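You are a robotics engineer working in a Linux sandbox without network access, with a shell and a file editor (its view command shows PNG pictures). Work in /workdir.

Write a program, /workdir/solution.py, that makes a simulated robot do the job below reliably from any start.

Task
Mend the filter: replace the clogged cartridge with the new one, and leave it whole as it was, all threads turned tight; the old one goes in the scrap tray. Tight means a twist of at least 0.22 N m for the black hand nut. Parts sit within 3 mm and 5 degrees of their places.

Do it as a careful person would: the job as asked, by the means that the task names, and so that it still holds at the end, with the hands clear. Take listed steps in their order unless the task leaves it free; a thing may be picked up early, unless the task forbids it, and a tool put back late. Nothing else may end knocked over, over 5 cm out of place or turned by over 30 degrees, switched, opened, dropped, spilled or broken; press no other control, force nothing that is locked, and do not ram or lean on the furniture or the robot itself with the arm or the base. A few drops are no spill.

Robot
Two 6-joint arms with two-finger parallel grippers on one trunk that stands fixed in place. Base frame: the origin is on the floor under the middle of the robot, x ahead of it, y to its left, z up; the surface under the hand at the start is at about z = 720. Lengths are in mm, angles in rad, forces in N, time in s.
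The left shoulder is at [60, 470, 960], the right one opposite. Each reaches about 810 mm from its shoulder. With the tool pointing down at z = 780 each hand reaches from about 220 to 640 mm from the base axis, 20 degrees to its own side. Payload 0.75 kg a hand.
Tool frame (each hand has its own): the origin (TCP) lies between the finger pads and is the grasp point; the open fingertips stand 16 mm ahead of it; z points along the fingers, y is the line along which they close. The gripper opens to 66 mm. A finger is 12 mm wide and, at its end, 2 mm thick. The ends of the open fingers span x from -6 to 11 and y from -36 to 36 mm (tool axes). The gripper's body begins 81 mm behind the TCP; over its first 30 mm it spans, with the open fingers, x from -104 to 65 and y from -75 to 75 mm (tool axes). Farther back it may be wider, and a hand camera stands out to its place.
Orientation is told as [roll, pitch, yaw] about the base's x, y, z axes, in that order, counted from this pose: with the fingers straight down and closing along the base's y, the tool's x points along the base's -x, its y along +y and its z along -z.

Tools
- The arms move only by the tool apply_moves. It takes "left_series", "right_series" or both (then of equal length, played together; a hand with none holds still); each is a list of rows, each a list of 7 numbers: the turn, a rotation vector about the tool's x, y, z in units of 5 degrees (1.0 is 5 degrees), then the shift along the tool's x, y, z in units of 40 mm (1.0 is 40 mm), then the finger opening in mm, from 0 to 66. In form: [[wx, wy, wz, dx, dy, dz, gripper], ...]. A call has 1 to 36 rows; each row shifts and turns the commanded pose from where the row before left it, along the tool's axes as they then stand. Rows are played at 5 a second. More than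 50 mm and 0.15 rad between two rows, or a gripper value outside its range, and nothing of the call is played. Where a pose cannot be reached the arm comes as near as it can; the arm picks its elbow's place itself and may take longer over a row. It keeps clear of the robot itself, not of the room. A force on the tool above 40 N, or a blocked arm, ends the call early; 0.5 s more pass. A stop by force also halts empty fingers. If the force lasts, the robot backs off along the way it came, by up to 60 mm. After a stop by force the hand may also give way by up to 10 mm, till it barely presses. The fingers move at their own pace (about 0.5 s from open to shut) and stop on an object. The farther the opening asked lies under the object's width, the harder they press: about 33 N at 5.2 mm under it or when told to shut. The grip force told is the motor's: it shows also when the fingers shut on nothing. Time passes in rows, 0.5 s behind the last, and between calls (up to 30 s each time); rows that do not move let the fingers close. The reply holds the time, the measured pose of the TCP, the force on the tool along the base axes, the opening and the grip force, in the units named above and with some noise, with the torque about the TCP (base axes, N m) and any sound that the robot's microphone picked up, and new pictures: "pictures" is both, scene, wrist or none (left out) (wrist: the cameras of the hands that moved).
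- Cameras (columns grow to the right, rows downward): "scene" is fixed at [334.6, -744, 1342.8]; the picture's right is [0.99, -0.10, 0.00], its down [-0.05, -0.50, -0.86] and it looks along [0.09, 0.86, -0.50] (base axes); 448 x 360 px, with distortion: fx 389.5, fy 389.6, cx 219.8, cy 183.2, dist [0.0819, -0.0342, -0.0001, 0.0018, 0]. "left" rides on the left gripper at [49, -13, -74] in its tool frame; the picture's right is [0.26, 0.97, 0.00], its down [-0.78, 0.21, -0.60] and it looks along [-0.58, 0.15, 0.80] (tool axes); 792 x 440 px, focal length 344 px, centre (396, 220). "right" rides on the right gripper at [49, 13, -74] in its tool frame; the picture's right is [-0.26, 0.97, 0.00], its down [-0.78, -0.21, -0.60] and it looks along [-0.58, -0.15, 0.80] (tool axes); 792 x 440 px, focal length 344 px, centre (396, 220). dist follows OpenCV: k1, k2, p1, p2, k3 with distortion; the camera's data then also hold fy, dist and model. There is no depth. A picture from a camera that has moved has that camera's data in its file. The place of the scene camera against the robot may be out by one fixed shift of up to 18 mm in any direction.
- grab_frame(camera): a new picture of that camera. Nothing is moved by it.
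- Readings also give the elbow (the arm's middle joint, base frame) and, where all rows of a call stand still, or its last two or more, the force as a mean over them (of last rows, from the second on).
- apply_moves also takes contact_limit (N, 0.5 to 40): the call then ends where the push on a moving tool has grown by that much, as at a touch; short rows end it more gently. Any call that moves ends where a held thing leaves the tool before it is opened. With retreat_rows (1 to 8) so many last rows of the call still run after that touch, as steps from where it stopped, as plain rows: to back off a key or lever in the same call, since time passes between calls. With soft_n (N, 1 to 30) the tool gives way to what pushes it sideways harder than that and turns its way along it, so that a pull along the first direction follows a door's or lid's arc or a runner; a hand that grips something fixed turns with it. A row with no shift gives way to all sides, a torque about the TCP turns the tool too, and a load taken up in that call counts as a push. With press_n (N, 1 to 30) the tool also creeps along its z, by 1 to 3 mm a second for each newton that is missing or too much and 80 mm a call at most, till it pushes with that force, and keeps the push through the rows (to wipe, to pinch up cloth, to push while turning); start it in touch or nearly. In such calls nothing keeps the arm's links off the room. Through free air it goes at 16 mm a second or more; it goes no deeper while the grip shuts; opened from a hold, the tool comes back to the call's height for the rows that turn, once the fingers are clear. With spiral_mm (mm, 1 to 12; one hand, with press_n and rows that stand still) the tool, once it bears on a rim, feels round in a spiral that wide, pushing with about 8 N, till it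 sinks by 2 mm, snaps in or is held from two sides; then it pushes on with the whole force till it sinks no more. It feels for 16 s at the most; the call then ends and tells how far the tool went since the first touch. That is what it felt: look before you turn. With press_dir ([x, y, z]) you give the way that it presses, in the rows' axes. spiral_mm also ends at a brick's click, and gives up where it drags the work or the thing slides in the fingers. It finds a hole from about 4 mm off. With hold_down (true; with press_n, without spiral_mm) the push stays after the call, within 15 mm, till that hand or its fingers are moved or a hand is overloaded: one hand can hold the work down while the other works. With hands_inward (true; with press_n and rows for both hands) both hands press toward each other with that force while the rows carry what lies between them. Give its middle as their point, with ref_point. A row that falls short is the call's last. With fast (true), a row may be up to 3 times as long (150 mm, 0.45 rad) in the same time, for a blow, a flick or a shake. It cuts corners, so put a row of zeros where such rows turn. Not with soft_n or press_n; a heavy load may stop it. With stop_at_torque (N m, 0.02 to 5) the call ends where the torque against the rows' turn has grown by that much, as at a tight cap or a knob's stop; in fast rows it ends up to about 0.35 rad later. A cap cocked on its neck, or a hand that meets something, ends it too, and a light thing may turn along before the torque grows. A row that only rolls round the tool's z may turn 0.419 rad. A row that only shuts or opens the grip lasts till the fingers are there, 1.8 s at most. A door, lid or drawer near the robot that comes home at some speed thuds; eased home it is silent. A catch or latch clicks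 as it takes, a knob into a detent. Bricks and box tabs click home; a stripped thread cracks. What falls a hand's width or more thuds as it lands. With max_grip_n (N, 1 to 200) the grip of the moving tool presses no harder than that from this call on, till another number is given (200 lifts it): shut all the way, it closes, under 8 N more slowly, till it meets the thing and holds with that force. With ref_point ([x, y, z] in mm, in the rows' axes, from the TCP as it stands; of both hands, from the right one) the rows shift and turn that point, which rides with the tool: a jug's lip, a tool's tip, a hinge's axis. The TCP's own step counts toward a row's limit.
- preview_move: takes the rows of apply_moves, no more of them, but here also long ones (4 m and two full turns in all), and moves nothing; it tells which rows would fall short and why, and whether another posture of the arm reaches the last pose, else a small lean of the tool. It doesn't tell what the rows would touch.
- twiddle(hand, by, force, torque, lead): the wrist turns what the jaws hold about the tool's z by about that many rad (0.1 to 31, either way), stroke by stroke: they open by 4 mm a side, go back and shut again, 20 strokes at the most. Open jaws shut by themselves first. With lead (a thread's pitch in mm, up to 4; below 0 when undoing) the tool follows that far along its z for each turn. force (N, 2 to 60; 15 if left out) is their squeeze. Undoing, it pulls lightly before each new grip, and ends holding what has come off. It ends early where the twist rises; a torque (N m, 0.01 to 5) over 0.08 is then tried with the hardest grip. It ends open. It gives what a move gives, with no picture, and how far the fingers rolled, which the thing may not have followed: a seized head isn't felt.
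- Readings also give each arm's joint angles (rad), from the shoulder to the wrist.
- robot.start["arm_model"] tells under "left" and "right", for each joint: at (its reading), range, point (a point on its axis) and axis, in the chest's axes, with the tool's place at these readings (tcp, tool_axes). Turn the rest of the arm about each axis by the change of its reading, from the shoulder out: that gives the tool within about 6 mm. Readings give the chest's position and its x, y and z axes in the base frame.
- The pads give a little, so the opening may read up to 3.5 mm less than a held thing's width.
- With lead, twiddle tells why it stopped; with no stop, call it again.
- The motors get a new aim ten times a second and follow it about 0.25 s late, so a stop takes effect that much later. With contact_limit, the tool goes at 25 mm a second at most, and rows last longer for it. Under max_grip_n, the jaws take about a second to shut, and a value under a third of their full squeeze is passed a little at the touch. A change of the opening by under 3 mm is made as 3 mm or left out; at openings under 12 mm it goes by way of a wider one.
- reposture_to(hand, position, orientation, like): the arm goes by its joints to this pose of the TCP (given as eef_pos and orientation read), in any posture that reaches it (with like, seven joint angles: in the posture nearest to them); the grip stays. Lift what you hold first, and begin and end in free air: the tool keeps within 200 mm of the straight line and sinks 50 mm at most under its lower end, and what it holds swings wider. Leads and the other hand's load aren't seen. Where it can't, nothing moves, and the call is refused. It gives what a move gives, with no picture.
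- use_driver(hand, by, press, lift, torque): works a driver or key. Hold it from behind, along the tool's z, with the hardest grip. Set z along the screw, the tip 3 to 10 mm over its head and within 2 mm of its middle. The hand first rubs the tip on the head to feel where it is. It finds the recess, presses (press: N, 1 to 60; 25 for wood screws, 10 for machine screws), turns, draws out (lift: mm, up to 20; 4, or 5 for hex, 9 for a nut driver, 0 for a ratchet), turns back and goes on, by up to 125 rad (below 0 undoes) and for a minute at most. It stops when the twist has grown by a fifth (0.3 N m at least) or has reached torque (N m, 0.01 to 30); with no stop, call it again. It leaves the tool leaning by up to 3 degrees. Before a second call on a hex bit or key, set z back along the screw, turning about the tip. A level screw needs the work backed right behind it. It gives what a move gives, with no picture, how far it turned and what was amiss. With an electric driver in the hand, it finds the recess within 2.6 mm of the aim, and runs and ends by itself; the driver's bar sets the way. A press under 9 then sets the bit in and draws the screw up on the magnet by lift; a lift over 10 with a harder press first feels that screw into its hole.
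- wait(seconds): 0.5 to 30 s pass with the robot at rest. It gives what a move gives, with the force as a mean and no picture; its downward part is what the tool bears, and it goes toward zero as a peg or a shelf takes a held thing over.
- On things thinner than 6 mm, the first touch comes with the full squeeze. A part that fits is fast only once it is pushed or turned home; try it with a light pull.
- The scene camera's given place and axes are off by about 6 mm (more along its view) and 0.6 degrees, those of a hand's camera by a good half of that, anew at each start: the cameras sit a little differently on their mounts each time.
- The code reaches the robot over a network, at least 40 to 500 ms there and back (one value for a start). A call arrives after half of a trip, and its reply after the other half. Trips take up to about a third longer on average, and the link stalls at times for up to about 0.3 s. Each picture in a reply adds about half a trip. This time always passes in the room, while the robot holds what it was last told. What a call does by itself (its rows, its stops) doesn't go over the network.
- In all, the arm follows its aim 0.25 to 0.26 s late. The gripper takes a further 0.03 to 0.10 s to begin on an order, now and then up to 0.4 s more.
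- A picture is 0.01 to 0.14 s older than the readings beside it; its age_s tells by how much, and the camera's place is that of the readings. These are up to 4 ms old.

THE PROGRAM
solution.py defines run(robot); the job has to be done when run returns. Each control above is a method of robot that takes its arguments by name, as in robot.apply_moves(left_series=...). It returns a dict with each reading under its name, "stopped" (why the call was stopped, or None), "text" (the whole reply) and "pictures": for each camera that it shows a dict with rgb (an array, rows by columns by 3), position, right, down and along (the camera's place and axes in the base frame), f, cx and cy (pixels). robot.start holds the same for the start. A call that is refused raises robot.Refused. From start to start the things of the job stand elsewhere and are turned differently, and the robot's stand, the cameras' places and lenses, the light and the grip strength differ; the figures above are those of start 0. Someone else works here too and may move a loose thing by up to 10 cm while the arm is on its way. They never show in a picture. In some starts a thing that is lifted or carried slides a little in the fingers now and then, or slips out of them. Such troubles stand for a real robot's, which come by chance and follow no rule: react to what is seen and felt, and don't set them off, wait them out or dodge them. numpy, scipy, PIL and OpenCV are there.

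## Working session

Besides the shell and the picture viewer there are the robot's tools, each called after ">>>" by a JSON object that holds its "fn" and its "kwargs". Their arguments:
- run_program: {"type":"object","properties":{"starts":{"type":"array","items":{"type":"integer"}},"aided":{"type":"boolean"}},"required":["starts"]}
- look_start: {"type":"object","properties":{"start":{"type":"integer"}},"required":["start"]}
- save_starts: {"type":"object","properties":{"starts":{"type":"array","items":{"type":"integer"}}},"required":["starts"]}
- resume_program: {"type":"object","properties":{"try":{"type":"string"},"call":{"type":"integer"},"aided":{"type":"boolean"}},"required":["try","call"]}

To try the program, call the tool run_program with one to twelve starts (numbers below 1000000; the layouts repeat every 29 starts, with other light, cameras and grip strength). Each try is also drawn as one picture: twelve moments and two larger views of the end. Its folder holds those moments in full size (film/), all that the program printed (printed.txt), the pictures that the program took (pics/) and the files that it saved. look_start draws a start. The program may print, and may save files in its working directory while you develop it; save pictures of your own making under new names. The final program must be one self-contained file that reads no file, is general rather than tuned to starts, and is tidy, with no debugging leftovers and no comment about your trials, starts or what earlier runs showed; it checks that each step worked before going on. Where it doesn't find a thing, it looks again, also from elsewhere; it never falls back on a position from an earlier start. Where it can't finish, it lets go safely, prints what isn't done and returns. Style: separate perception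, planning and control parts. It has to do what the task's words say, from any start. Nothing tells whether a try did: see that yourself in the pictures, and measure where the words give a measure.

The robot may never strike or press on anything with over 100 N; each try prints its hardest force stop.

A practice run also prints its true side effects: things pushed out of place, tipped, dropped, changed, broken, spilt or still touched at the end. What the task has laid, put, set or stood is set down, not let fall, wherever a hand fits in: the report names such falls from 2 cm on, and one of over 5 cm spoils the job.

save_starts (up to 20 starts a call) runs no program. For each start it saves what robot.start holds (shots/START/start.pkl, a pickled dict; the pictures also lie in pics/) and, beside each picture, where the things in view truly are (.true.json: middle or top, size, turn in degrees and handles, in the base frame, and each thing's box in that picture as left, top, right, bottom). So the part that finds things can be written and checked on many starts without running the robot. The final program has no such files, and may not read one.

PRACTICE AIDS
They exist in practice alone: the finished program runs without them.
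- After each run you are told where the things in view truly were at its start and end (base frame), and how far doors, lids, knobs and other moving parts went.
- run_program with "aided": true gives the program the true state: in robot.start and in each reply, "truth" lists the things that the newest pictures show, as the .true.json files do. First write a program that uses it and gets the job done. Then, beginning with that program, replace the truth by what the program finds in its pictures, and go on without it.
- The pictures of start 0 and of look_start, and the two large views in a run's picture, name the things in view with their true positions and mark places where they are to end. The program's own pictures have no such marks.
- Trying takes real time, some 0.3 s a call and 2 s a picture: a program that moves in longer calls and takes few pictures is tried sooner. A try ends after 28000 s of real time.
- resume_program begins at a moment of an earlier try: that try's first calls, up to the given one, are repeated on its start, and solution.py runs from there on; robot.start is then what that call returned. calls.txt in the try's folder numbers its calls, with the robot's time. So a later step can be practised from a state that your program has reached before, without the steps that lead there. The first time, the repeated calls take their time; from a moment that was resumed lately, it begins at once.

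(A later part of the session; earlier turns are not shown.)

```bash
cd /workdir; cat src/50_control.py src/60_planning.py
```

```text
# ======================================================================================
# Control: soft joints with friction, driven to true poses
# ======================================================================================

def line(start, end, step=25.0, turn=0.12):
    """Poses along a straight way, without its start."""
    change = difference(start, end)
    count = int(max(np.linalg.norm(change[:3]) / step, np.linalg.norm(change[3:]) / turn)) + 1
    return [blend(start, end, (k + 1) / count) for k in range(count)]


def row_poses(start, end):
    """A step, cut into as many rows as the robot needs for it."""
    only_rolls = np.abs(difference(start, end)[:5]).max() < 1e-6
    return line(start, end, 42, 0.415 if only_rolls else 0.148)


class Arm:
    """Sends one arm its rows. The command leads the wanted angles by the joints' sag and friction."""

    SCATTER = np.array([1.0, 2.5, 3.0, 1.2, 3.0, 2.0]) / 1000  # of where a joint comes to rest
    EASING = np.array([0.5, 3.0, 2.5, 0.5, 2.0, 0.0]) / 1000  # so much less friction shows in a short move
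    SAG = np.array([0, 38, 0, 0, 60, 0]) / 1e6  # rad for each mm of lever, under the arm's own weight
    GIVE = np.array([0, 3.1, 2.5, 0, 13, 0]) / 1e6  # the same, for each newton at the tool

    def __init__(self, rig, side):
        self.rig, self.side, self.hand = rig, side, rig.scene.hands[side]
        self.friction = np.array([2.5, 14.0, 6.0, 2.8, 3.8, 2.2]) / 1000
        self.bias = np.zeros(6)
        self.doubt = np.tile(np.diag([1.0, 0.4]), (6, 1, 1))  # of each joint's bias and friction, in scatters
        self.opening = 66.0
        self.command, self.command_known = None, False

    def value(self, name):
        return self.rig.reply[f"{self.side}_{name}"]

    def joints(self):
        return self.hand.linkage.reading

    def tool_reading(self):
        turn = Rotation.from_euler("xyz", self.value("orientation")).as_matrix() @ FINGERS_DOWN
        return pose(self.value("eef_pos"), turn)

    def commanded(self, joints, lead=0.0, push=0.0):
        """The pose to command for the joints to rest at these angles, bearing down with a push."""
        tool, screws = forward(joints)
        levers = -(screws[2] + np.cross(screws[3:].T, apply(tool, UP * -110))[:, 2])
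        sag = levers * (self.SAG - push * self.GIVE) + [0, 0, 0.009, 0, 0, 0] + self.bias
        return pose(SHOULDER[self.side]) @ forward(joints - sag + lead)[0]

    def synchronise(self):
        """Rows count from the commanded pose, which is not told: set it to a known one, without moving."""
        command = self.commanded(self.joints())
        orientation = Rotation.from_matrix(command[:3, :3] @ FINGERS_DOWN).as_euler("xyz")
        try:
            self.rig.call("reposture_to", hand=self.side, position=command[:3, 3].tolist(),
                          orientation=orientation.tolist(), like=list(self.value("joint angles")))
            self.command_known = True
        except self.rig.robot.Refused:
            self.command_known = False
        if self.command_known or self.command is None:
            self.command = command

    def play(self, commands, **options):
        """Plays commanded poses as rows. Returns why the robot stopped early, or None."""
        steps = [step for start, end in zip([self.command] + commands, commands) for step in row_poses(start, end)]
        for first in range(0, len(steps), 36):
            chunk = steps[first:first + 36]
            changes = [difference(start, end) for start, end in zip([self.command] + chunk, chunk)]
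            rows = [np.r_[change[3:] / np.radians(5), change[:3] / 40, self.opening].round(6).tolist()
                    for change in changes]
            stopped = self.rig.call("apply_moves", **{self.side + "_series": rows}, **options)["stopped"]
            self.command = self.commanded(self.joints()) if stopped else chunk[-1]
            self.command_known &= not stopped
            self.rig.check_loads()
            if stopped and "torque" not in stopped:
                raise Trouble(f"the {self.side} arm was stopped: {stopped}")
            if stopped:
                return stopped
        return None

    def drive(self, waypoints, free=True, push=0.0, strained=False, **options):
        """Takes the joints through sets of angles, one in each row; then takes their strain off, unless it is to stay.

        A move through free air teaches the arm's model.
        """
        start = joints = self.joints()
        strain, commands = np.zeros(6), []
        for wanted in [start] * (2 if push else 0) + waypoints:
            strain = np.clip(strain + (wanted - joints) / 0.0012, -1, 1)
            joints, way = wanted, np.trunc(strain)
            way[1] = way[1] or np.sign(push)
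            friction = np.maximum(self.friction - self.EASING * np.exp(-np.abs(joints - start) / 0.015), 0)
            commands.append(self.commanded(joints, way * friction, push))
        stopped = self.play(commands + commands[-1:] * 2 + ([] if strained else [self.commanded(joints)]), **options)
        if free and not stopped:
            self.learn(self.joints() - joints, way)
        return stopped

    def learn(self, missed, way):
        """Recursive least squares for the bias and the friction of each joint that has just moved."""
        self.command_known &= bool((np.abs(missed) < 6 * self.SCATTER).all())
        missed = np.clip(missed, -3 * self.SCATTER, 3 * self.SCATTER)
        for joint in np.flatnonzero(way):
            row, doubt = np.array([1.0, -way[joint]]), self.doubt[joint] + np.diag([0.025, 0.001])
            gain = doubt @ row / (1 + row @ doubt @ row)
            self.doubt[joint] = doubt - np.outer(gain, row @ doubt)
            self.bias[joint] += gain[0] * missed[joint]
            self.friction[joint] = max(self.friction[joint] + gain[1] * missed[joint], 0.001)

    def follow(self, path, **options):
        """Moves the true tool through the poses."""
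        if not reachable(self.hand, *path, slack=0.08):
            raise Trouble(f"a pose is out of the {self.side} arm's reach")
        return self.drive([self.hand.reading_for(tool) for tool in path], **options)

    def move(self, tool, step=25.0, **options):
        return self.follow(line(self.hand.pose(), tool, step), **options)

    def roll(self, angle, pace=0.41, **options):
        """Turns the last joint alone, by about so much in each row. A stop on torque needs such plain rows."""
        angles = np.linspace(0, angle, int(abs(angle) / pace) + 2)[1:]
        return self.play([self.command @ pose(turn=UP * part) for part in angles], **options)

    def error(self, tool, point=(0, 0, 0)):
        """How far a point of the tool is from where it would be at the given pose."""
        return apply(self.hand.pose(), point) - apply(tool, point)

    def settle(self, tool, sideways=1.2, upright=2.5, point=(0, 0, 0), tries=5):
        """Nudges a point of the tool to within tolerance, with as few joints as will do. Returns whether it is."""
        scale = np.array([sideways, sideways, upright, 0.015, 0.015, 0.04])
        for attempt in range(tries + 1):
            now = self.hand.pose()
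            miss = np.r_[-self.error(tool, point), rotvec(tool[:3, :3] @ now[:3, :3].T)] / scale
            settled = np.hypot(*miss[:2]) < 1 and np.abs(miss).max() < 1
            if settled or attempt == tries:
                return settled
            motions = adjoint(pose(-apply(now, point))) @ self.hand.linkage.motions() / scale[:, None]
            for joints in ([0], [0, 4], [0, 1, 4], [0, 1, 2, 3, 4, 5]):
                step = np.eye(6)[:, joints] @ np.linalg.lstsq(motions[:, joints], miss, rcond=None)[0]
                if (np.abs(motions @ step - miss) < [0.4, 0.4, 0.8, 0.8, 0.8, 0.8]).all():
                    break
            self.drive([self.joints() + step])

    def press(self, force):
        """Bears straight down for a moment. Returns how far the tool has sunk."""
        before = self.hand.position()[2]
        self.drive([self.joints()], free=False, push=force)
        return before - self.hand.position()[2]

    def bear_down(self, force):
        """Bears straight down until the arm is relaxed or moved."""
        self.drive([self.joints()], free=False, push=force, strained=True)

    def lower(self, tool, due, step=4.5):
        """Goes down to a pose in short steps. Returns whether something has stopped the tool above it.

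        The stop is due at some height over the pose. An earlier one may be mere friction, so it is pushed harder.
        """
        for _ in range(40):
            height = self.error(tool)[2]
            if height < 3:
                return False
            self.follow([raised(tool, height - step)], free=False)
            if height - self.error(tool)[2] < 0.5 * step and self.press(8) < 3:
                if self.error(tool)[2] < due + 2 or self.press(16) < 2.5:
                    break
        return True

    def relax(self):
        self.play([self.commanded(self.joints())])

    def twist(self):
        """The torque against the tool's rolling about its own axis, as the motors tell it."""
        return -self.tool_reading()[:3, 2] @ self.value("wrist_torque")

    def fingers(self, opening):
        self.opening = float(opening)
        self.play([self.command] * 2)
        return self.hand.gap


class Rig:
    """The robot: passes calls on and feeds their readings and pictures to the scene."""

    def __init__(self, robot):
        self.robot, self.scene, self.reply = robot, Scene(), robot.start
        self.arms = {side: Arm(self, side) for side in HANDS}
        self.take(robot.start)

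    def take(self, reply):
        self.reply = reply
        for arm in self.arms.values():
            arm.hand.read(arm.tool_reading())
            arm.hand.gap = float(arm.value("finger_gap"))

    def call(self, name, **arguments):
        self.take(getattr(self.robot, name)(**arguments))
        return self.reply

    def check_loads(self):
        for arm in self.arms.values():
            load = self.scene.load(arm.hand)
            if load and arm.hand.gap < WIDTH[load.name] - 12:
                self.scene.forget(load)
                raise Lost(load, "has slipped out of the fingers")

    def view(self, arm):
        return self.scene.view(arm.side, self.robot.grab_frame(camera=arm.side)["pictures"][arm.side])


# ======================================================================================
# Planning: reach, clearance, viewpoints, grasps, free places and ways
# ======================================================================================

JOINT_RANGE = np.array([[-2.9, -1.0, ELBOW_STRAIGHT + 0.28, -2.9, 0.3, -2.93], [2.9, 1.1, 2.7, 2.9, 2.09, 2.93]])
REST = {"left": tool_pose((270, 320, 1060), -0.62, 0.2), "right": tool_pose((270, -320, 1060), 0.62, 0.2)}
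CARRY_LEVEL = TABLE + ROD_TOP + 14  # the underside of a carried thing clears everything that stands about
GRIP_HEIGHT = {"nut": 22.0, "housing": 92.0, "base": 102.0, "old cartridge": 76.0, "new cartridge": 76.0}
GRIP_TILTS = (0.15, 0.3, 0.45, 0.6, 0.75, 0.9, 1.05)
TIPPING_TILTS = (-0.75, -0.6, -0.45, -0.3, -0.15, 0.0, 0.15, 0.3, 0.45, 0.6, 0.75)
TURNING_RANGE = 566.0  # from a shoulder, within which an upright hand can turn the nut and lift it


def reachable(hand, *tools, slack=0.0):
    return all((JOINT_RANGE[0] - slack < joints).all() and (joints < JOINT_RANGE[1] + slack).all()
               for joints in map(hand.reading_for, tools))


def awkwardness(hand, tool):
    """Grows as the wrist is twisted or the elbow stretched; infinite out of reach."""
    if not reachable(hand, tool):
        return np.inf
    joints = hand.reading_for(tool)
    return 0.4 * abs(joints[3]) + 0.1 * abs(joints[5]) + 1.5 * max(0.0, 0.75 + ELBOW_STRAIGHT - joints[2])


def heading_to(hand, point):
    return bearing(SHOULDER[hand.name], point)


def range_to(hand, point):
    return np.hypot(*(point[:2] - SHOULDER[hand.name][:2]))


def backed(tool, distance):
    return tool @ pose(UP * -distance)


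def looking_at(hand, point, distance, tilt, swing=0.0):
    """A tool pose that shows a point in the open part of the picture, between the fingertips."""
    sight = CAMERA_MOUNT[hand.name][:3, :3] @ [0, -0.15, 1]
    tool = tool_pose((0, 0, 0), heading_to(hand, point) + swing, tilt)
    return pose(point - apply(tool, CAMERA_MOUNT[hand.name][:3, 3] + sight * distance)) @ tool


def entry_depth(thing):
    """How far the tool is drawn back from its grasp for the fingertips to be clear of the thing."""
    return thing.height - GRIP_HEIGHT[thing.name] + 28


def grip_angle(grasp):
    """The tilt that the hand has in a grasp (its pose in the thing's frame) while the thing is upright."""
    return np.pi - lean(grasp)


def release_lean(thing, grasp):
    """The least lean at which a thing can be put down without the hand meeting the table.

    A toppled thing may have to be stood up in stages, by way of the leans near which it rests.
    """
    most_tilt, leans = (0.87, (0.0, 1.0, 1.75)) if thing.name == "nut" else (1.35, (0.0, 1.57))
    return next((angle for angle in leans if grip_angle(grasp) - angle <= most_tilt), np.pi)


def within_reach(hand, tool):
    """The pose, drawn towards the shoulder as far as is needed; if that does not help, with the joints held back."""
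    for distance in range(0, 240, 12):
        nearer = pose(rot(UP * heading_to(hand, tool[:3, 3])) @ [-distance, 0, 0]) @ tool
        if reachable(hand, nearer):
            return nearer
    return hand.pose_at(np.clip(hand.reading_for(tool), JOINT_RANGE[0] + 0.01, JOINT_RANGE[1] - 0.01))


def sweep(hand, *corners):
    """Poses from corner to corner: on straight ways, with the last joint kept off its stop, or else by the joints."""
    path = []
    for start, end in zip(corners, corners[1:]):
        first, last = hand.reading_for(start), hand.reading_for(end)
        roll = last[5] - first[5]
        unrolled = end @ pose(turn=UP * -roll)
        count = max(len(line(start, unrolled)), int(abs(roll) / 0.12) + 1)
        leg = [blend(start, unrolled, share) @ pose(turn=UP * roll * share) for share in np.linspace(0, 1, count + 1)]
        if not reachable(hand, *leg, slack=0.05):
            leg = [hand.pose_at(joints) for joints in np.linspace(first, last, 2 * count + 1)]
        path += leg[1:]
    return path


def separation(body, frames, other):
    """The least distance from a thing or a hand of a body, given as (pose, part) pairs, at any of its poses."""
    frame, parts = other.pose(), other.parts
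    skin = np.vstack([apply(place, part.skin) for place, part in body])
    skin = np.vstack([apply(inverse(frame) @ one, skin) for one in frames])
    other_skin = np.vstack([part.skin for part in parts])
    other_skin = np.vstack([apply(inverse(one) @ frame, other_skin) for one in frames])
    return min([part.distances(skin).max(1).min() for part in parts]
               + [part.distances(apply(inverse(place), other_skin)).max(1).min() for place, part in body])


class Place:
    """Where a thing is to rest, and at what lean: an offset from the thing that bears it, or a point on the table."""

    def __init__(self, support, offset, leaning=0.0):
        self.support, self.offset, self.leaning = support, np.array(offset, float), leaning
        self.on_rod = support is not None and support.name == "base"

    def position(self):
        return apply(self.support.pose(), self.offset) if self.support else self.offset

    def posture(self, thing, grasp):
        """A held thing's pose against an upright frame at the place; it leans so that the hand is raised."""
        turns = [rot(grasp[:3, 1] * side * self.leaning) for side in (1, -1)]
        return thing.resting(min(turns, key=lambda turn: turn[2] @ grasp[:3, 2]))

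    def headroom(self):
        """How far a thing has to go straight up to be free of the place."""
        return CARRY_LEVEL - self.position()[2] if self.on_rod else 45.0


def place_of(thing):
    return Place(thing.parent, thing.local[:3, 3])


class Planner:
    def __init__(self, scene):
        self.scene = scene

    # ---- clearance and ways ----

    def clearance(self, hand, tools, ignore=(), gap=None):
        """The least distance of the hand and its load, at any of the poses, from all other things."""
        held = [thing for thing in self.scene.things.values() if thing.parent is hand]
        own = [(pose(), part) for part in hand_parts(gap or hand.gap)]
        own += [(thing.local, part) for thing in held if thing not in ignore for part in thing.parts]
        lowest = min(apply(tool @ frame, part.skin)[:, 2].min() for tool in tools for frame, part in own)
        least = 4 * (lowest - TABLE)  # the table's height is known far better than the things' places
        for other in self.scene.solids():
            if other is not hand and other not in held and other not in ignore:
                least = min(least, separation(own, tools, other) - (25 if isinstance(other, Hand) else 0))
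        return least

    def route(self, hand, goal):
        """Poses from here to the goal: straight if that is clear, else over the top. None if there is no way."""
        start = hand.pose()
        at_ends, top = self.clearance(hand, [start, goal]) - 1, max(start[2, 3], goal[2, 3])
        if at_ends < 1 or not reachable(hand, goal):
            return None
        for margin, height in product((min(25, at_ends), min(10, at_ends / 2)), [None, *np.arange(top, 1140, 35)]):
            corners = [start, goal]
            if height:
                corners[1:1] = [within_reach(hand, raised(end, height - end[2, 3])) for end in corners]
            path = sweep(hand, *corners)
            if reachable(hand, *path, slack=0.05) and self.clearance(hand, path) >= margin:
                return path
        return None

    def way_over(self, hand, load, goal):
        """A route to the goal on which a load is first raised to the carrying level, and above it if that can be."""
        start = hand.pose()
        high = within_reach(hand, raised(start, max(0.0, CARRY_LEVEL - load.position()[2])))
        for extra in (25, 12, 0):
            up, over = sweep(hand, start, raised(high, extra)), sweep(hand, raised(high, extra), raised(goal, extra), goal)
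            if reachable(hand, *up, *over, slack=0.05) and self.clearance(hand, over) > 9:
                return up + over
        return self.route(hand, goal)

    def way_to_view(self, hand, point, distance, tilt, swing=0.0, margin=30.0):
        """A route to the viewpoint nearest to the wished one that can be had."""
        for farther in (0, 30, 60, 100, 150, 220):
            for more in (0, 0.12, -0.12, 0.25, -0.25, 0.4):
                tool = looking_at(hand, point, distance + farther, tilt + more, swing)
                if reachable(hand, tool) and tool[2, 3] > 915 and self.clearance(hand, [tool]) > margin:
                    path = self.route(hand, tool)
                    if path:
                        return path
        return None

    # ---- grasps and places ----

    def placing(self, hand, thing, place, grasp=None):
        """The easiest clear way to have a round thing at a place, as it is held or in a given grasp: (cost, tool).

        A thing that is left leaning should point away from the shoulder; so it is easiest to tip up further.
        """
        grasp = inverse(thing.local) if grasp is None else grasp
        spot, posture, options = place.position(), place.posture(thing, grasp), []
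        for angle in np.arange(36) * np.pi / 18:
            tool = pose(spot, UP * (heading_to(hand, spot) + angle)) @ posture @ grasp
            if abs(tool[2, 1]) < 0.25 and reachable(hand, tool):
                tools = [tool, backed(tool, entry_depth(thing))] + [raised(tool, place.headroom() / k) for k in (2, 1)]
                outward = rot(UP * angle)[0] @ posture[:3, 2]
                options.append((max(awkwardness(hand, one) for one in tools) + abs(tool[2, 1]) - outward / 2, tools))
        on_spot = [other for other in self.scene.things.values()
                   if other.name in SEATS and other.parent and np.hypot(*(other.position() - spot)[:2]) < 10]
        for cost, tools in sorted(options, key=lambda option: option[0]):
            if cost < np.inf and self.clearance(hand, tools, [thing, *on_spot, *self.scene.hands.values()], 66.0) > 10:
                return cost, tools[0]
        return np.inf, None

    @staticmethod
    def tilts(thing, onward):
        """The tilts at which a thing may be gripped. The nut goes onto the rod in an upright hand, to be turned."""
        if thing.name != "nut":
            return GRIP_TILTS
        return (0.0,) if onward else (0.0, *GRIP_TILTS)

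    def suits(self, hand, thing, place):
        """Whether a thing can be stood at a place as it is held."""
        return (grip_angle(inverse(thing.local)) < max(self.tilts(thing, place)) + 0.12
                and self.placing(hand, thing, place)[1] is not None)

    def grasp(self, thing, place, onward=None):
        """The easiest (hand, tool) to take a thing from a place with, such that it can be stood at another; or None."""
        best, choice = np.inf, None
        for hand in self.scene.hands.values():
            for tilt in self.tilts(thing, onward):
                grasp = tool_pose(UP * GRIP_HEIGHT[thing.name], 0, tilt)
                cost, tool = self.placing(hand, thing, place, grasp) if tilt < best else (np.inf, None)
                if onward and cost < np.inf:
                    cost += self.placing(hand, thing, onward, grasp)[0]
                if cost + tilt < best:
                    best, choice = cost + tilt, (hand, tool)
        return choice

    def relaying(self, thing, onward):
        """The (hand, tool) to take a thing with, to put it where it can be taken anew for the onward place; or None."""
        for tilt, hand in product(self.tilts(thing, None), self.scene.hands.values()):
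            grasp = tool_pose(UP * GRIP_HEIGHT[thing.name], 0, tilt)
            tool = self.placing(hand, thing, place_of(thing), grasp)[1]
            if tool is not None and self.parking(hand, thing, onward, grasp):
                return hand, tool
        return None

    def tipping(self, thing):
        """The easiest (hand, tool) to take a toppled thing with, to put it down as upright as can be; or None."""
        frame, hands, options = thing.pose(), list(self.scene.hands.values()), []
        centre, count = apply(frame, UP * GRIP_HEIGHT[thing.name]), 12 if lean(frame) > 2.6 else 2
        headings = bearing((0, 0), frame[:3, 2]) + np.arange(count) * 2 * np.pi / count
        for hand, heading, tilt in product(hands, headings, TIPPING_TILTS):
            tool = tool_pose(centre, heading, tilt)
            tips = min(apply(tool, part.points)[:, 2].min() for part in hand_parts(66.0)[2:])
            tool = backed(tool, max(0.0, TABLE + 4 - tips) / np.cos(tilt))
            grasp, tools = inverse(frame) @ tool, [tool, backed(tool, entry_depth(thing)), raised(tool, 45)]
            leaning = release_lean(thing, grasp)
            cost = max(awkwardness(hand, one) for one in tools) + tilt ** 2 + (grip_angle(grasp) - leaning) ** 2
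            if leaning < lean(frame) + 0.3 and cost < np.inf:
                options.append((cost + 2 * leaning, hand, tools, grasp))
        for _, hand, tools, grasp in sorted(options, key=lambda option: option[0]):
            if self.clearance(hand, tools, [thing, *hands], 66.0) > 6 and self.parking(hand, thing, grasp=grasp):
                return hand, tools[0]
        return None

    def free_places(self, thing, leaning=0.0):
        """The cells of the table, each with a cost for standing a thing there: it should be bare all round."""
        cells, overhang = self.scene.cells.reshape(-1, 3), 0.4 * thing.height * np.sin(leaning)
        bare = np.pad(self.scene.bare, 1).astype(np.uint8)
        room = 10 * cv2.distanceTransform(bare, cv2.DIST_L2, 5)[1:-1, 1:-1] - overhang
        cost = np.where(room > thing.radius + 22, 0.01 * np.maximum(0, 100 - room), np.inf).ravel()
        for other in self.scene.things.values():
            if other.known and other is not thing:
                local = apply(inverse(other.pose()), cells)
                apart = np.min([part.distances(local)[:, :16].max(1) for part in other.parts], axis=0) - overhang
                cost += np.where(apart > thing.radius + 30, 0.008 * np.maximum(0, 140 - apart), np.inf)
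        return cells, cost

    def parking(self, hand, thing, onward=None, grasp=None):
        """The best free place for a hand to put a thing down, from which it can be brought to another; or None."""
        grasp = inverse(thing.local) if grasp is None else grasp
        leaning = release_lean(thing, grasp)
        onward = None if leaning else onward
        cells, cost = self.free_places(thing, leaning)
        cost += 0.002 * np.linalg.norm(cells - thing.position(), axis=1) + 0.003 * np.maximum(0, cells[:, 0] - 480)
        next_hand = min(self.scene.hands.values(), key=lambda one: range_to(one, onward.position())) if onward else hand
        for one in {hand, next_hand}:
            ranges = np.linalg.norm(cells[:, :2] - SHOULDER[one.name][:2], axis=1)
            cost += 0.006 * np.maximum(0, np.abs(ranges - 420) - 70)
        for _ in range(30):
            best = cost.argmin()
            spot = Place(None, cells[best], leaning)
            if (cost[best] < np.inf and self.placing(hand, thing, spot, grasp)[0] < 1.2
                    and self.grasp(thing, Place(None, cells[best]), onward)):
                return spot
            cost[np.linalg.norm(cells - cells[best], axis=1) < 30] = np.inf
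        return None

    # ---- shifting the whole filter ----

    def shifts_into_range(self):
        """Ways to shift the filter after which an upright hand reaches its nut, the shortest first."""
        foot, shifts = self.scene.things["base"].position(), []
        for hand, aside in product(self.scene.hands.values(), (0.0, 0.3, -0.3, 0.6, -0.6)):
            distance = (range_to(hand, foot) - TURNING_RANGE + 18) / np.cos(aside)
            shifts.append(rot(UP * (heading_to(hand, foot) + aside)) @ [-distance, 0, 0])
        return sorted(shifts, key=np.linalg.norm)

    def shifting(self, shifts):
        """The (hand, tool, shift) to slide the filter with, by the first shift that has room; or None.

        The pads are a hinge about the line on which they close, so the pull should go nearly along that line.
        """
        base = self.scene.things["base"]
        centre = base.position() + UP * GRIP_HEIGHT["base"]
        whole, body = self.scene.group(base), [(pose(), part) for part in base.parts]
        others = [thing for thing in self.scene.things.values() if thing.known and thing not in whole]
        for swings, shift in product(((1.05, -1.05, 0.8, -0.8), (0.5, -0.5, 0.0)), shifts):
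            frames = [pose(shift * share) @ base.pose() for share in (0.5, 1.0)]
            if min(separation(body, frames, other) for other in others) < 10:
                continue
            hand = min(self.scene.hands.values(), key=lambda one: range_to(one, centre + shift / 2))
            outward = shift * np.sign(shift @ (centre - SHOULDER[hand.name]))
            for swing, tilt in product(swings, (0.45, 0.6, 0.3)):  # a tilted hand keeps the elbow bent
                tool = tool_pose(centre, bearing((0, 0), outward) + swing, tilt)
                tools = [tool, backed(tool, entry_depth(base)), pose(shift) @ tool]
                if (max(awkwardness(hand, one) for one in tools) < 0.6
                        and self.clearance(hand, tools[:2], [*whole[1:], *self.scene.hands.values()], 66.0) > 5):
                    return hand, tool, shift
        return None
```

```bash
cd /workdir; cat src/70_job.py src/72_handling.py
```

```text
# ======================================================================================
# The job, part 1: moving about and looking
# ======================================================================================

SURVEY_POINTS = [(430, -40), (560, -200), (560, 170), (380, -240), (380, 170), (520, -400), (650, -30)]


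class Looking:
    def __init__(self, robot):
        self.rig = Rig(robot)
        self.scene, self.arms = self.rig.scene, self.rig.arms
        self.planner = Planner(self.scene)
        self.base, self.housing, self.nut, self.old, self.new, self.tray = self.scene.things.values()
        self.needed = list(self.scene.things.values())
        self.first_turn = None  # how the base stood at the beginning
        self.shifted = np.zeros(3)  # how far the filter has been slid to bring it closer

    def other(self, arm):
        return self.arms["left" if arm.side == "right" else "right"]

    def nearest(self, point):
        return sorted(self.arms.values(), key=lambda arm: range_to(arm.hand, point))

    def go(self, arm, path):
        if path is None:
            raise Trouble(f"the {arm.side} hand has no free way")
        if not arm.command_known:
            arm.synchronise()
        arm.follow(path)

    def travel(self, arm, goal):
        if np.linalg.norm(difference(arm.hand.pose(), goal) * spread(1, 100)) > 3:
            self.go(arm, self.planner.route(arm.hand, goal))

    def rest(self, arm):
        if np.linalg.norm(arm.error(REST[arm.side])) > 30:
            self.travel(arm, REST[arm.side])

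    def look(self, arm, seek=()):
        """Takes a picture. Returns the things that showed where they are now believed to be."""
        view = self.rig.view(arm)
        seen = self.scene.observe(view)
        for thing in seek:
            if not thing.known and (self.scene.search_rod(view, thing) or self.scene.search(view, thing)):
                seen += self.scene.group(thing)
        return seen

    def look_at(self, arm, point, distance, tilt, swing=0.0, seek=(), margin=30.0):
        path = self.planner.way_to_view(arm.hand, np.array(point, float), distance, tilt, swing, margin)
        if path is None:
            return []
        self.go(arm, path)
        return self.look(arm, seek)

    def find(self, things, first=()):
        """Looks over the table, with either hand and from several sides, until all the things are known."""
        for swing in (0.0, 0.5, -0.5):
            for x, y in [*first, *SURVEY_POINTS]:
                if all(thing.known for thing in things):
                    return
                point = np.array([x, y, TABLE + 40])
                arm = min(self.nearest(point), key=lambda one: self.scene.load(one.hand) is not None)
                self.rest(self.other(arm))
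                self.look_at(arm, point, 450, 0.05, swing, things)
        missing = [thing.name for thing in things if not thing.known]
        if missing:
            raise Trouble("the " + " and the ".join(missing) + " cannot be found")

    def calibrate(self):
        """Learns how each camera sits on its hand, from the clearest of several pictures of the fingers."""
        for arm in self.arms.values():
            arm.synchronise()
            arm.move(REST[arm.side])
        for arm in self.arms.values():
            fits = []
            for roll in (0.7, -0.7, 0.0, 1.4, -1.4):
                arm.move(REST[arm.side] @ pose(turn=UP * roll))
                fits.append(self.scene.fit_fingers(self.rig.view(arm)))
                support, belief = max(fits, key=lambda fit: fit[0])
                if len(fits) >= 3 and support > 0.93:
                    break
            if support < 0.75:
                raise Trouble(f"the {arm.side} camera does not show its fingers")
            self.scene.belief.restore(belief)
            arm.move(REST[arm.side])

    def survey(self):
        """Finds the things, then shows each arm the filter from several sides to learn that arm's errors."""
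        wanted = (self.base, self.tray, self.new)
        for arm in self.arms.values():
            self.look(arm, wanted)
        self.find(wanted)
        for arm in self.nearest(self.base.position())[::-1]:
            self.rest(self.other(arm))
            for distance, tilt, swing in ((380, 0.35, 0), (300, 0.0, 0.6), (300, 0.0, -0.6), (290, -0.15, 0)):
                self.look_at(arm, self.base.position() + UP * 80, distance, tilt, swing)
        self.first_turn = self.base.pose()[:3, :3]


# ======================================================================================
# The job, part 2: taking things and standing them somewhere
# ======================================================================================

NUDGED = spread((1.0, 1.0, 0), (0, 0, 0.02))
SIDE_STEPS = np.array([(0, 0), (0, 0), (2, 0), (-2, 0), (0, 2), (0, -2), (3, 3), (-3, 3), (-3, -3), (3, -3)])

# The stretches of its way down the rod, in heights above its seat, on which a part can catch.
NARROWS = {"new cartridge": ((130, 106), (26, -12)), "housing": ((134, 92), (24, -12)), "nut": ((10, -12),)}


class Handling(Looking):
    def watch(self, arm, point):
        """Has the other hand look at what this one does, leaving it room to swing round."""
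        return self.look_at(self.other(arm), point, 330, 0.42, margin=75)

    def holder(self, thing):
        return self.arms[thing.parent.name] if isinstance(thing.parent, Hand) else None

    # ---- taking ----

    def approach(self, arm, thing, tool):
        """Brings the open fingers round a thing, checking on the way. False if the thing has moved meanwhile."""
        planned, entry, centre = thing.pose(), entry_depth(thing), UP * GRIP_HEIGHT[thing.name]

        def shift():
            return apply(thing.pose(), centre) - apply(planned, centre)

        def aim(back):
            return backed(pose(shift()) @ tool, back)

        self.rest(self.other(arm))
        arm.command_known = False
        for back in (entry + 65, entry):
            self.travel(arm, within_reach(arm.hand, aim(back)))
            if thing not in self.look(arm):
                raise Lost(self.scene.root(thing), "is not seen")
            if np.linalg.norm(shift()) > 12 or lean(inverse(planned) @ thing.pose()) > 0.12:
                return False
        arm.settle(aim(entry - 2), 1.3, 4)
        arm.move(aim(entry - 24), 10)
        if not arm.settle(aim(entry - 24), 2, 4, tries=3):
            raise Trouble(f"the fingers do not go round the {thing.name}")
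        arm.move(aim(0), 10)
        arm.settle(aim(0), 1.3, 2.5, tries=3)
        if arm.error(aim(0))[2] > 4 or np.hypot(*arm.error(aim(0))[:2]) > 4:
            raise Trouble(f"the fingers do not get down to their grip on the {thing.name}")
        return True

    def reach(self, thing, choose):
        """Brings a hand round a thing, in the grasp that choose() gives for where it stands. Returns the arm."""
        for _ in range(4):
            choice = choose()
            if choice is None:
                raise Trouble(f"the {thing.name} cannot be reached")
            if self.approach(self.arms[choice[0].name], thing, choice[1]):
                return self.arms[choice[0].name]
        raise Lost(self.scene.root(thing), "does not stay in its place")

    def grip(self, arm, thing):
        if abs(arm.fingers(0) - WIDTH[thing.name]) > 3.5:
            raise Lost(self.scene.root(thing), f"is not where the fingers sought the {thing.name}")

    def lift(self, arm, thing):
        """Draws a gripped thing straight out of its place; or, if the filter would come along, leaves it there."""
        place, start, standing, foot = place_of(thing), arm.hand.pose(), thing.local, self.base.position()
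        held = inverse(start) @ thing.pose()
        held[1, 3] -= apply(held, UP * GRIP_HEIGHT[thing.name])[1]  # the pads have centred it
        thing.reset(arm.hand, held, spread(1.0, (0.015, 0.015, 0.03)))
        heights, sags = ((10, 22), (8, 5)) if thing is self.nut else ((20, 42), (26, 18))
        for height in heights if place.on_rod else ():
            arm.move(raised(start, height), 4, free=False)
            self.base.loosen(NUDGED)
            sag = sags[0] if self.base in self.look(self.other(arm)) else sags[1]
            if arm.error(start)[2] < height - sag or np.linalg.norm(self.base.position() - foot) > 4:
                arm.move(start, 4, free=False)
                thing.reset(self.base, standing, spread(0.5, (0.002, 0.002, 0.05)))
                return False
        arm.move(raised(start, place.headroom()), 15)
        self.look(arm)
        return True

    def take(self, thing, onward=None):
        """Takes a thing; if that can be, in a grasp with which it can be stood at the place. Returns the arm."""
        def choose():
            if thing.toppled():
                return self.planner.tipping(thing)
            return self.planner.grasp(thing, place_of(thing), onward) or self.planner.relaying(thing, onward)

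        arm = self.reach(thing, choose)
        if thing.parent is self.base:
            self.watch(arm, thing.position() + UP * 60)
        self.grip(arm, thing)
        if not self.lift(arm, thing):
            raise Trouble(f"the {thing.name} does not come off")
        return arm

    def fetch(self, thing, place):
        """Gets a thing into a hand that can stand it at the place, by way of the table if need be."""
        for _ in range(6):
            arm = self.holder(thing) or self.take(thing, place)
            if self.planner.suits(arm.hand, thing, place):
                return arm
            self.park(arm, thing, place)
        raise Trouble(f"the place for the {thing.name} cannot be reached")

    # ---- standing ----

    def standing(self, thing, place, height=0.0, aside=(0, 0)):
        """The tool pose, turned least from the present one, that has the held thing in its posture over the place."""
        posture = place.posture(thing, inverse(thing.local))
        frame = pose(place.position() + np.r_[aside, height], righted(thing.pose() @ inverse(posture)))
        return frame @ posture @ inverse(thing.local)

    def carry(self, arm, thing, place):
        """Carries a held thing to above a place, and makes sure that the place is still there."""
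        for _ in range(4):
            planned, tool = place.position(), self.planner.placing(arm.hand, thing, place)[1]
            if tool is None:
                raise Trouble(f"the place for the {thing.name} cannot be reached")
            self.rest(self.other(arm))
            above = within_reach(arm.hand, raised(tool, CARRY_LEVEL - planned[2]))
            self.go(arm, self.planner.way_over(arm.hand, thing, above))
            seen = self.look(arm)
            if place.on_rod or place.support and place.support not in seen:
                seen += self.watch(arm, planned + UP * (100 if place.on_rod else 30))
            if place.support and place.support not in seen:
                raise Lost(place.support, "is not seen")
            if np.linalg.norm(place.position() - planned) < 10:
                return
        raise Lost(place.support, "does not stay in its place")

    def line_up(self, arm, thing, place, height, aside):
        """Holds a thing upright at a height over its place on the rod, as both cameras see it."""
        arm.move(self.standing(thing, place, height, aside), 12)
        for _ in range(4):
            thing.loosen(spread(0.4, 0.004))
            if self.base not in self.look(arm) + self.look(self.other(arm)):
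                raise Lost(self.base, "is not seen")
            tool, foot = self.standing(thing, place, height, aside), thing.local[:3, 3]
            far = np.hypot(*arm.error(tool, foot)[:2]) > 2.5 or lean(thing.pose()) > 0.03
            if arm.settle(tool, 0.9, 2.5, foot) and not far:
                return

    def height_over(self, arm, thing, place):
        """How far a held thing is above its place on the rod, as the other hand sees it."""
        thing.loosen(spread((0.5, 0.5, 2.0), 0.004))
        self.base.loosen(NUDGED)
        self.look(arm)
        self.look(self.other(arm))
        return thing.position()[2] - place.position()[2]

    def mount(self, arm, thing, place):
        """Lets a held thing down the rod until it bears on its place; where it catches, tries a little to each side."""
        for top, bottom in NARROWS[thing.name]:
            for aside in SIDE_STEPS:
                self.line_up(arm, thing, place, top, aside)
                stopped = arm.lower(self.standing(thing, place, bottom, aside), -bottom, 9 if bottom > 0 else 4.5)
                if not stopped and bottom > 0 or stopped and abs(self.height_over(arm, thing, place)) < 2:
                    break
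            else:
                raise Trouble(f"the {thing.name} does not go home")

    def set_down(self, arm, thing, place):
        """Lets a held thing down until the table or the tray bears it."""
        arm.move(self.standing(thing, place, 45))
        self.look(arm)
        arm.move(self.standing(thing, place, 7), 10)
        if not arm.lower(self.standing(thing, place, -20), 20) or arm.error(self.standing(thing, place))[2] > 14:
            raise Trouble(f"the {thing.name} does not come to stand")

    def leave(self, thing, place):
        """From now on a held thing is reckoned as standing at the place."""
        frame = self.standing(thing, place) @ thing.local
        frame[:2, 3] = thing.position()[:2]
        if place.support:
            sigma = spread((1, 1, 0.5) if place.on_rod else (2, 2, 0), (0, 0, 0.05))
            thing.reset(place.support, inverse(place.support.pose()) @ frame, sigma)
        else:
            thing.reset(None, frame)
            thing.loosen_on_table(2, 0.05)
        thing.disturbed &= place.support is None

    def let_go(self, arm, thing):
        """Opens the fingers, draws them off a thing and checks that it has stayed."""
        arm.relax()
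        arm.fingers(66)
        arm.move(within_reach(arm.hand, backed(arm.hand.pose(), entry_depth(thing) + 6)), 15)
        if thing not in self.look(arm):
            raise Lost(self.scene.root(thing), "is not seen")

    def put(self, arm, thing, place):
        self.carry(arm, thing, place)
        (self.mount if place.on_rod else self.set_down)(arm, thing, place)
        self.leave(thing, place)
        self.let_go(arm, thing)

    def park(self, arm, thing, onward=None):
        """Puts a held thing on a free spot of the table, from which it can be brought to the onward place."""
        spot = self.planner.parking(arm.hand, thing, onward) or self.planner.parking(arm.hand, thing)
        if spot is None:
            raise Trouble(f"there is no free place for the {thing.name}")
        self.put(arm, thing, spot)

    def shift_filter(self, shifts):
        """Slides the filter by one of the shifts that shifts() offers, held low so that it does not tip."""
        plans = []

        def choose():
            plans.append(self.planner.shifting(shifts()))
            return plans[-1]

        arm = self.reach(self.base, choose)
        self.grip(arm, self.base)
        start = arm.hand.pose()
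        try:
            arm.move(pose(plans[-1][2]) @ start, 4, free=False)
        finally:
            self.shifted += arm.error(start) * [1, 1, 0]
            self.base.local = pose(arm.error(start) * [1, 1, 0]) @ self.base.local
            self.base.loosen(spread((5, 5, 0), (0, 0, 0.05)))
        reckoned = self.base.position()
        self.let_go(arm, self.base)
        self.shifted += self.base.position() - reckoned
```

```bash
cd /workdir; cat src/74_threading.py src/80_main.py; cat dev/w1.py; cat dev/exp.py; cat dev/snap.py
```

```text
# ======================================================================================
# The job, part 3: undoing the nut and doing it up
# ======================================================================================

LEAD = THREAD_PITCH / (2 * np.pi)
SWING = 2.6  # the hand rolls so far to either side
TIGHT = 0.42  # N m at the wrist: 0.22 are asked for, and the wrist's friction and noise take up to 0.1
TIGHT_ENOUGH = 0.33  # where the twist gets no higher, because the pads or the base slip
LOOSE = 0.2  # a nut that runs freely stays under this
SEAT_STIFFNESS = 1.3  # N m for each rad, once the nut bears on the housing


class Threading(Handling):
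    """The upright hand turns the nut with its last joint; positive angles do it up."""

    def nut_height(self):
        return self.nut.local[2, 3] - SEATS["nut"]

    def bring_near(self):
        """Moves the filter closer if it stands too far off for an upright hand to turn the nut."""
        for _ in range(4):
            if min(range_to(hand, self.base.position()) for hand in self.scene.hands.values()) < TURNING_RANGE:
                return
            self.shift_filter(self.planner.shifts_into_range)
        raise Trouble("the filter cannot be brought within reach")

    def put_back(self):
        """Moves the filter back to where it stood, if it has been brought closer."""
        for _ in range(3):
            if np.linalg.norm(self.shifted) > 12:
                self.shift_filter(lambda: [-self.shifted])

    def stroke_pose(self, hand, roll=0.0):
        centre = self.nut.position() + UP * GRIP_HEIGHT["nut"]
        return tool_pose(centre, heading_to(hand, centre), roll=roll)

    def stroke_angle(self, arm):
        across = self.stroke_pose(arm.hand)[:3, :3].T @ arm.hand.pose()[:3, 0]
        return np.arctan2(across[1], across[0])

    def reach_nut(self):
        def choose():
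            hand = self.nearest(self.nut.position())[0].hand
            return (hand, self.stroke_pose(hand)) if reachable(hand, self.stroke_pose(hand)) else None

        arm = self.reach(self.nut, choose)
        self.watch(arm, self.base.position() + UP * 110)
        return arm

    def turn_nut(self, arm, angle, pace=0.41, **options):
        """Rolls the gripping hand, and takes it that the nut has followed. Returns whether it was stopped."""
        start = arm.joints()[5]
        stopped = arm.roll(angle, pace, **options)
        turned, height = arm.joints()[5] - start, self.nut_height()
        drop = np.clip(turned * LEAD, min(0.0, height - THREAD_LENGTH), max(0.0, height))
        self.nut.local = pose(UP * -drop) @ self.nut.local @ pose(turn=UP * -turned)
        self.nut.loosen(spread((0.1, 0.1, 0.05 + 0.04 * abs(turned)), (0, 0, 0.03)))
        self.base.loosen(NUDGED * min(1.0, abs(turned)))
        return bool(stopped)

    def regrip(self, arm, roll):
        """Takes a new grip on the nut, with the hand rolled to an angle."""
        arm.fingers(52)
        if not arm.command_known:
            arm.synchronise()
        arm.roll(roll - self.stroke_angle(arm))
        if self.nut not in self.look(arm):
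            raise Lost(self.base, "is not seen")
        arm.settle(self.stroke_pose(arm.hand, self.stroke_angle(arm)), 1.0, 2.0)
        self.grip(arm, self.nut)

    def break_loose(self, arm):
        """Starts the nut, bearing down so that the base does not spin instead; if it does, it is turned back."""
        for push in (12, 22):
            self.regrip(arm, SWING)
            arm.bear_down(push)
            self.turn_nut(arm, -0.45, 0.08)
            loose = abs(arm.twist()) < LOOSE
            if not loose:
                self.turn_nut(arm, 0.45, 0.08)
            arm.relax()
            if loose:
                return
        raise Trouble("the nut does not come loose")

    def undo(self, arm):
        """Turns the nut off its thread and lifts it."""
        if self.nut_height() < 2.5:
            self.break_loose(arm)
        left = (THREAD_LENGTH - self.nut_height()) / LEAD + SWING
        for _ in range(16):
            # An odd stroke comes first, so that the nut leaves the thread in the middle of a whole one.
            stroke = left % (2 * SWING) if left > 2 * SWING and left % (2 * SWING) > 0.5 else 2 * SWING
            self.regrip(arm, stroke - SWING)
            self.turn_nut(arm, -stroke)
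            left -= stroke
            if left < 0.6 and self.lift(arm, self.nut):
                return
        raise Trouble("the nut does not come off")

    def start_thread(self):
        """Sets the nut on the rod, with the hand rolled back for a stroke. Returns the arm."""
        place = Place(self.base, UP * (SEATS["nut"] + THREAD_LENGTH))
        arm = self.fetch(self.nut, place)
        self.carry(arm, self.nut, place)
        arm.roll(-SWING - arm.joints()[5])
        self.mount(arm, self.nut, place)
        self.leave(self.nut, place)
        return arm

    def run_down(self, arm):
        """Turns the gripped nut, stroke by stroke, until it meets resistance. False if it never does."""
        for _ in range(12):
            arm.bear_down(7)
            pace = 0.41 if self.nut_height() > 2 else 0.2
            met = self.turn_nut(arm, 2 * SWING, pace, stop_at_torque=0.12) or arm.twist() > LOOSE
            arm.relax()
            self.regrip(arm, -SWING)
            if met:
                return True
        return False

    def tighten(self, arm):
        """Winds the gripped nut on in short steps until it is tight. False if it turns on freely."""
        arm.bear_down(12)
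        start, step, twists, tight = arm.joints()[5], 0.07, [0.0], False
        while not tight and arm.joints()[5] - start < 1.0:
            self.turn_nut(arm, step, 0.08)
            twists.append(arm.twist())
            tight = twists[-1] >= TIGHT or min(twists[-3:]) >= TIGHT_ENOUGH
            step = np.clip((TIGHT + 0.06 - twists[-1]) / SEAT_STIFFNESS, 0.06, 0.2)
        arm.relax()
        return tight

    def turn_back(self, arm):
        """Undoing can walk the loose base round; the tight nut, still gripped, turns it back."""
        angle = min(rotvec(self.base.pose()[:3, :3] @ self.first_turn.T)[2], 1.0)
        if angle > 0.25:
            arm.roll(angle, 0.08)
            self.base.local = self.base.local @ pose(turn=UP * -angle)
            self.base.loosen(spread((3, 3, 0), (0, 0, 0.1)))

    def do_up(self, arm):
        """Runs the gripped nut down and tightens it. False if it does not go down or stays loose."""
        for _ in range(3):
            if not self.run_down(arm):
                return False
            if self.tighten(arm):
                return self.nut_height() < 2.5
            self.regrip(arm, -SWING)
        return False


# ======================================================================================
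# The job, part 4: the steps in their order, and what to do when one fails
# ======================================================================================

class Job(Threading):
    def seat(self, thing):
        return Place(self.base, UP * SEATS[thing.name])

    def bring(self, thing, place):
        if thing.parent is not place.support or thing.position()[2] - place.position()[2] > 3:
            self.put(self.fetch(thing, place), thing, place)

    def remove_nut(self):
        if self.nut.parent is self.base:
            self.bring_near()
            self.undo(self.reach_nut())
        if self.holder(self.nut):
            self.park(self.holder(self.nut), self.nut, self.seat(self.nut))

    def remove_housing(self):
        if self.housing.parent:
            self.park(self.holder(self.housing) or self.take(self.housing), self.housing, self.seat(self.housing))

    def scrap_old(self):
        off_middle = np.hypot(*(self.old.middle() - self.tray.position())[:2])
        if self.holder(self.old) or off_middle > 50:
            self.bring(self.old, Place(self.tray, UP * TRAY_FLOOR))

    def fit_new(self):
        self.bring(self.new, self.seat(self.new))

    def fit_housing(self):
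        self.bring(self.housing, self.seat(self.housing))

    def fit_nut(self):
        if not self.holder(self.nut):
            self.bring_near()
        if self.nut.parent is self.base:
            arm = self.reach_nut()
            self.regrip(arm, -SWING)
        else:
            arm = self.start_thread()
        if not self.do_up(arm):
            self.undo(arm)
            raise Trouble("the nut does not go down on its thread")
        self.turn_back(arm)
        self.let_go(arm, self.nut)

    def clear_hands(self):
        for arm in self.arms.values():
            self.rest(arm)

    def withdraw(self, arm):
        """Gets a hand out from among the things, with what it holds."""
        arm.synchronise()
        load, tool = self.scene.load(arm.hand), arm.hand.pose()
        if load:
            arm.move(within_reach(arm.hand, raised(tool, max(0.0, CARRY_LEVEL - load.position()[2]))), 15)
        else:
            arm.fingers(66)
            if tool[2, 3] < CARRY_LEVEL + 40:
                arm.move(within_reach(arm.hand, backed(tool, 70)), 15)

    def recover(self, trouble):
        """Gets the hands clear and finds again what is lost."""
        for arm in self.arms.values():
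            self.withdraw(arm)
        if isinstance(trouble, Lost) and not self.holder(trouble.thing):
            self.scene.forget(trouble.thing)
        lost = [thing for thing in self.needed if not thing.known and thing.parent is None]
        self.find(lost, [thing.position()[:2] for thing in lost if thing.position().any()])

    def attempt(self, step):
        """Does a step; each one can be begun again from wherever it has failed."""
        trouble = None
        for _ in range(5):
            try:
                if trouble:
                    self.recover(trouble)
                return step()
            except (Trouble, self.rig.robot.Refused) as error:
                print(f"Trouble: {error}")
                trouble = error
        raise trouble

    def give_up(self):
        """Stands what is held on the table, lets go and gets the hands clear."""
        for arm in self.arms.values():
            try:
                self.withdraw(arm)
                if self.scene.load(arm.hand):
                    self.park(arm, self.scene.load(arm.hand))
                self.rest(arm)
            except (Trouble, self.rig.robot.Refused) as error:
                print(f"The {arm.side} hand could not get clear: {error}")

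    def mend(self):
        steps = [("set the cameras up", self.calibrate), ("find the parts", self.survey),
                 ("take the nut off", self.remove_nut),
                 ("take the housing off", self.remove_housing), ("put the old cartridge in the tray", self.scrap_old),
                 ("put the new cartridge in", self.fit_new), ("put the housing on", self.fit_housing),
                 ("do the nut up tight", self.fit_nut), ("put the filter back in its place", self.put_back),
                 ("get the hands clear", self.clear_hands)]
        undone = []
        for index, (name, step) in enumerate(steps):
            try:
                self.attempt(step)
            except (Trouble, self.rig.robot.Refused):
                self.give_up()
                if step != self.scrap_old or self.old.parent not in (None, self.tray):
                    undone += [later for later, _ in steps[index:]]
                    break
                undone.append(name)  # the old cartridge is off the rod, so the filter can still be made whole
            if step == self.scrap_old:
                self.needed = [self.base, self.housing, self.nut, self.new]
        print("Not done: " + "; ".join(undone) + "." if undone else "The filter is mended.")


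def run(robot):
    Job(robot).mend()
exec(open('/workdir/dev/y9.py').read().split('for i in [int')[0])
for i in [int(a) for a in sys.argv[2:] if a.isdigit()]:
    S,v=before(L,i); t=[t for k,t in S.things.items() if k.startswith(seek[0])][0]
    S.forget(t); S.observe(v); FITS.clear(); t0=time.time()
    print(i,"found",S.search(v,t),t.middle(),"lean %.0f head %.0f"%(np.degrees(lean(t.pose())),np.degrees(bearing((0,0),t.pose()[:3,2]))),len(FITS)," | ".join(f[4:] for f in sorted(FITS,key=lambda f:-float(f.split()[-2]))[:6]),'%.1fs'%(time.time()-t0))
    ims+= [zoom(S,v,t.middle(),t.height*.6+20,300,o,2.2) for o in (False,True)]
sheet(ims,cols=4)
def tr(J,word):
    for k in range(len(J.rig.robot.log)-1,0,-1):
        for t in J.rig.robot.log[k][2].get('truth') or []:
            if word in t['name'] and 'centre' in t: return '%s t%s'%(t['centre'],t.get('tilt'))
_lg=Handling.let_go
def _let(s,arm,thing):
    try: _lg(s,arm,thing)
    finally: print('The put #%d tilt %.2f: est %s %.0f true %s'%(len(s.rig.robot.log),np.pi-lean(arm.hand.pose()),thing.middle(),np.degrees(lean(thing.pose())),tr(s,WORD)))
Handling.let_go=_let
_gr=Handling.grip
def _grip(s,arm,thing):
    if thing.parent is None: print('The grip #%d tilt %.2f: est %s %.0f true %s'%(len(s.rig.robot.log),np.pi-lean(arm.hand.pose()),thing.middle(),np.degrees(lean(thing.pose())),tr(s,WORD)))
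    _gr(s,arm,thing)
Handling.grip=_grip
def cycle(J,t,heights,tilt=0):
    for h in heights:
        J.attempt(lambda: J.fetch(t,J.seat(t))); a=J.holder(t)
        T=raised(a.hand.pose(),TABLE+h-t.position()[2]); a.move([T@pose(turn=w) for w in ([0,tilt,0],[0,-tilt,0],[tilt,0,0]) if reachable(a.hand,T@pose(turn=w))][0]); print('The DROP',h)
        try: a.fingers(66); a.fingers(0)
        except Lost as e: J.recover(e)
WORD='new'
def resumed(J):
    global WORD
    J.first_turn=J.base.pose()[:3,:3]; J.needed=[J.base,J.housing,J.nut,J.new]
    try:
        WORD='housing'
        cycle(J,J.housing,(20,),0.65); J.attempt(J.fit_housing); WORD='nut'
        cycle(J,J.nut,(20,),0.7); J.attempt(J.fit_nut); J.clear_hands()
    except Trouble as e: print('Not',e)
# usage: snap.py RUN INDEX  -> dev/snapdata.py holding the state at that look
exec(open('/workdir/dev/core.py').read())
import base64,zlib
L=load(sys.argv[1]); i=int(sys.argv[2]); st=[n['state'] for n in L[i][2]['notes'] if 'state' in n][-1]
if 'arms' not in st:
    cmd={}
    for nm,kw,d in L[:i+1]:
        if nm=='reposture_to': cmd[kw['hand']]=pose(kw['position'],Rotation.from_euler('xyz',kw['orientation']).as_matrix()@FINGERS_DOWN)
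        if nm=='apply_moves':
            for h in HANDS:
                for r in kw.get(h+'_series',[]): cmd[h]=cmd[h]@pose(np.array(r[3:6])*40,np.array(r[:3])*np.radians(5))
    st['arms']=[dict(command=cmd[h],command_known=True,opening=float(round(g))) for h,g in zip(HANDS,st['gaps'])]
    bare=False
    for j in range(8,30):
        if L[j][2].get('notes'):
            S,v=at(L,j); px=v.project(S.cells)[0]; bare=bare|(v.shows(px)&(sample(v.maps['wood'],px)>.7))
    st['bare']=bare; st['wood']=S.wood
def plain(x):
    if isinstance(x,np.ndarray): return ('nd',x.tolist(),str(x.dtype))
    if isinstance(x,np.generic): return x.item()
    if isinstance(x,dict): return {k:plain(v) for k,v in x.items()}
    if isinstance(x,(list,tuple)): return [plain(v) for v in x]
    return x
open('/workdir/dev/snapdata.py','w').write('''import base64,zlib
def unplain(x):
    if isinstance(x,tuple): return np.array(x[1],x[2])
    if isinstance(x,dict): return {k:unplain(v) for k,v in x.items()}
    if isinstance(x,list): return [unplain(v) for v in x]
    return x
SNAP=unplain(pickle.loads(zlib.decompress(base64.b64decode(%r))))
'''%base64.b64encode(zlib.compress(pickle.dumps(plain(st),2))))
cv2.imwrite('/workdir/dev/bare.png',cv2.resize(st['bare'].astype(np.uint8)*255,None,fx=5,fy=5,interpolation=0))
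```

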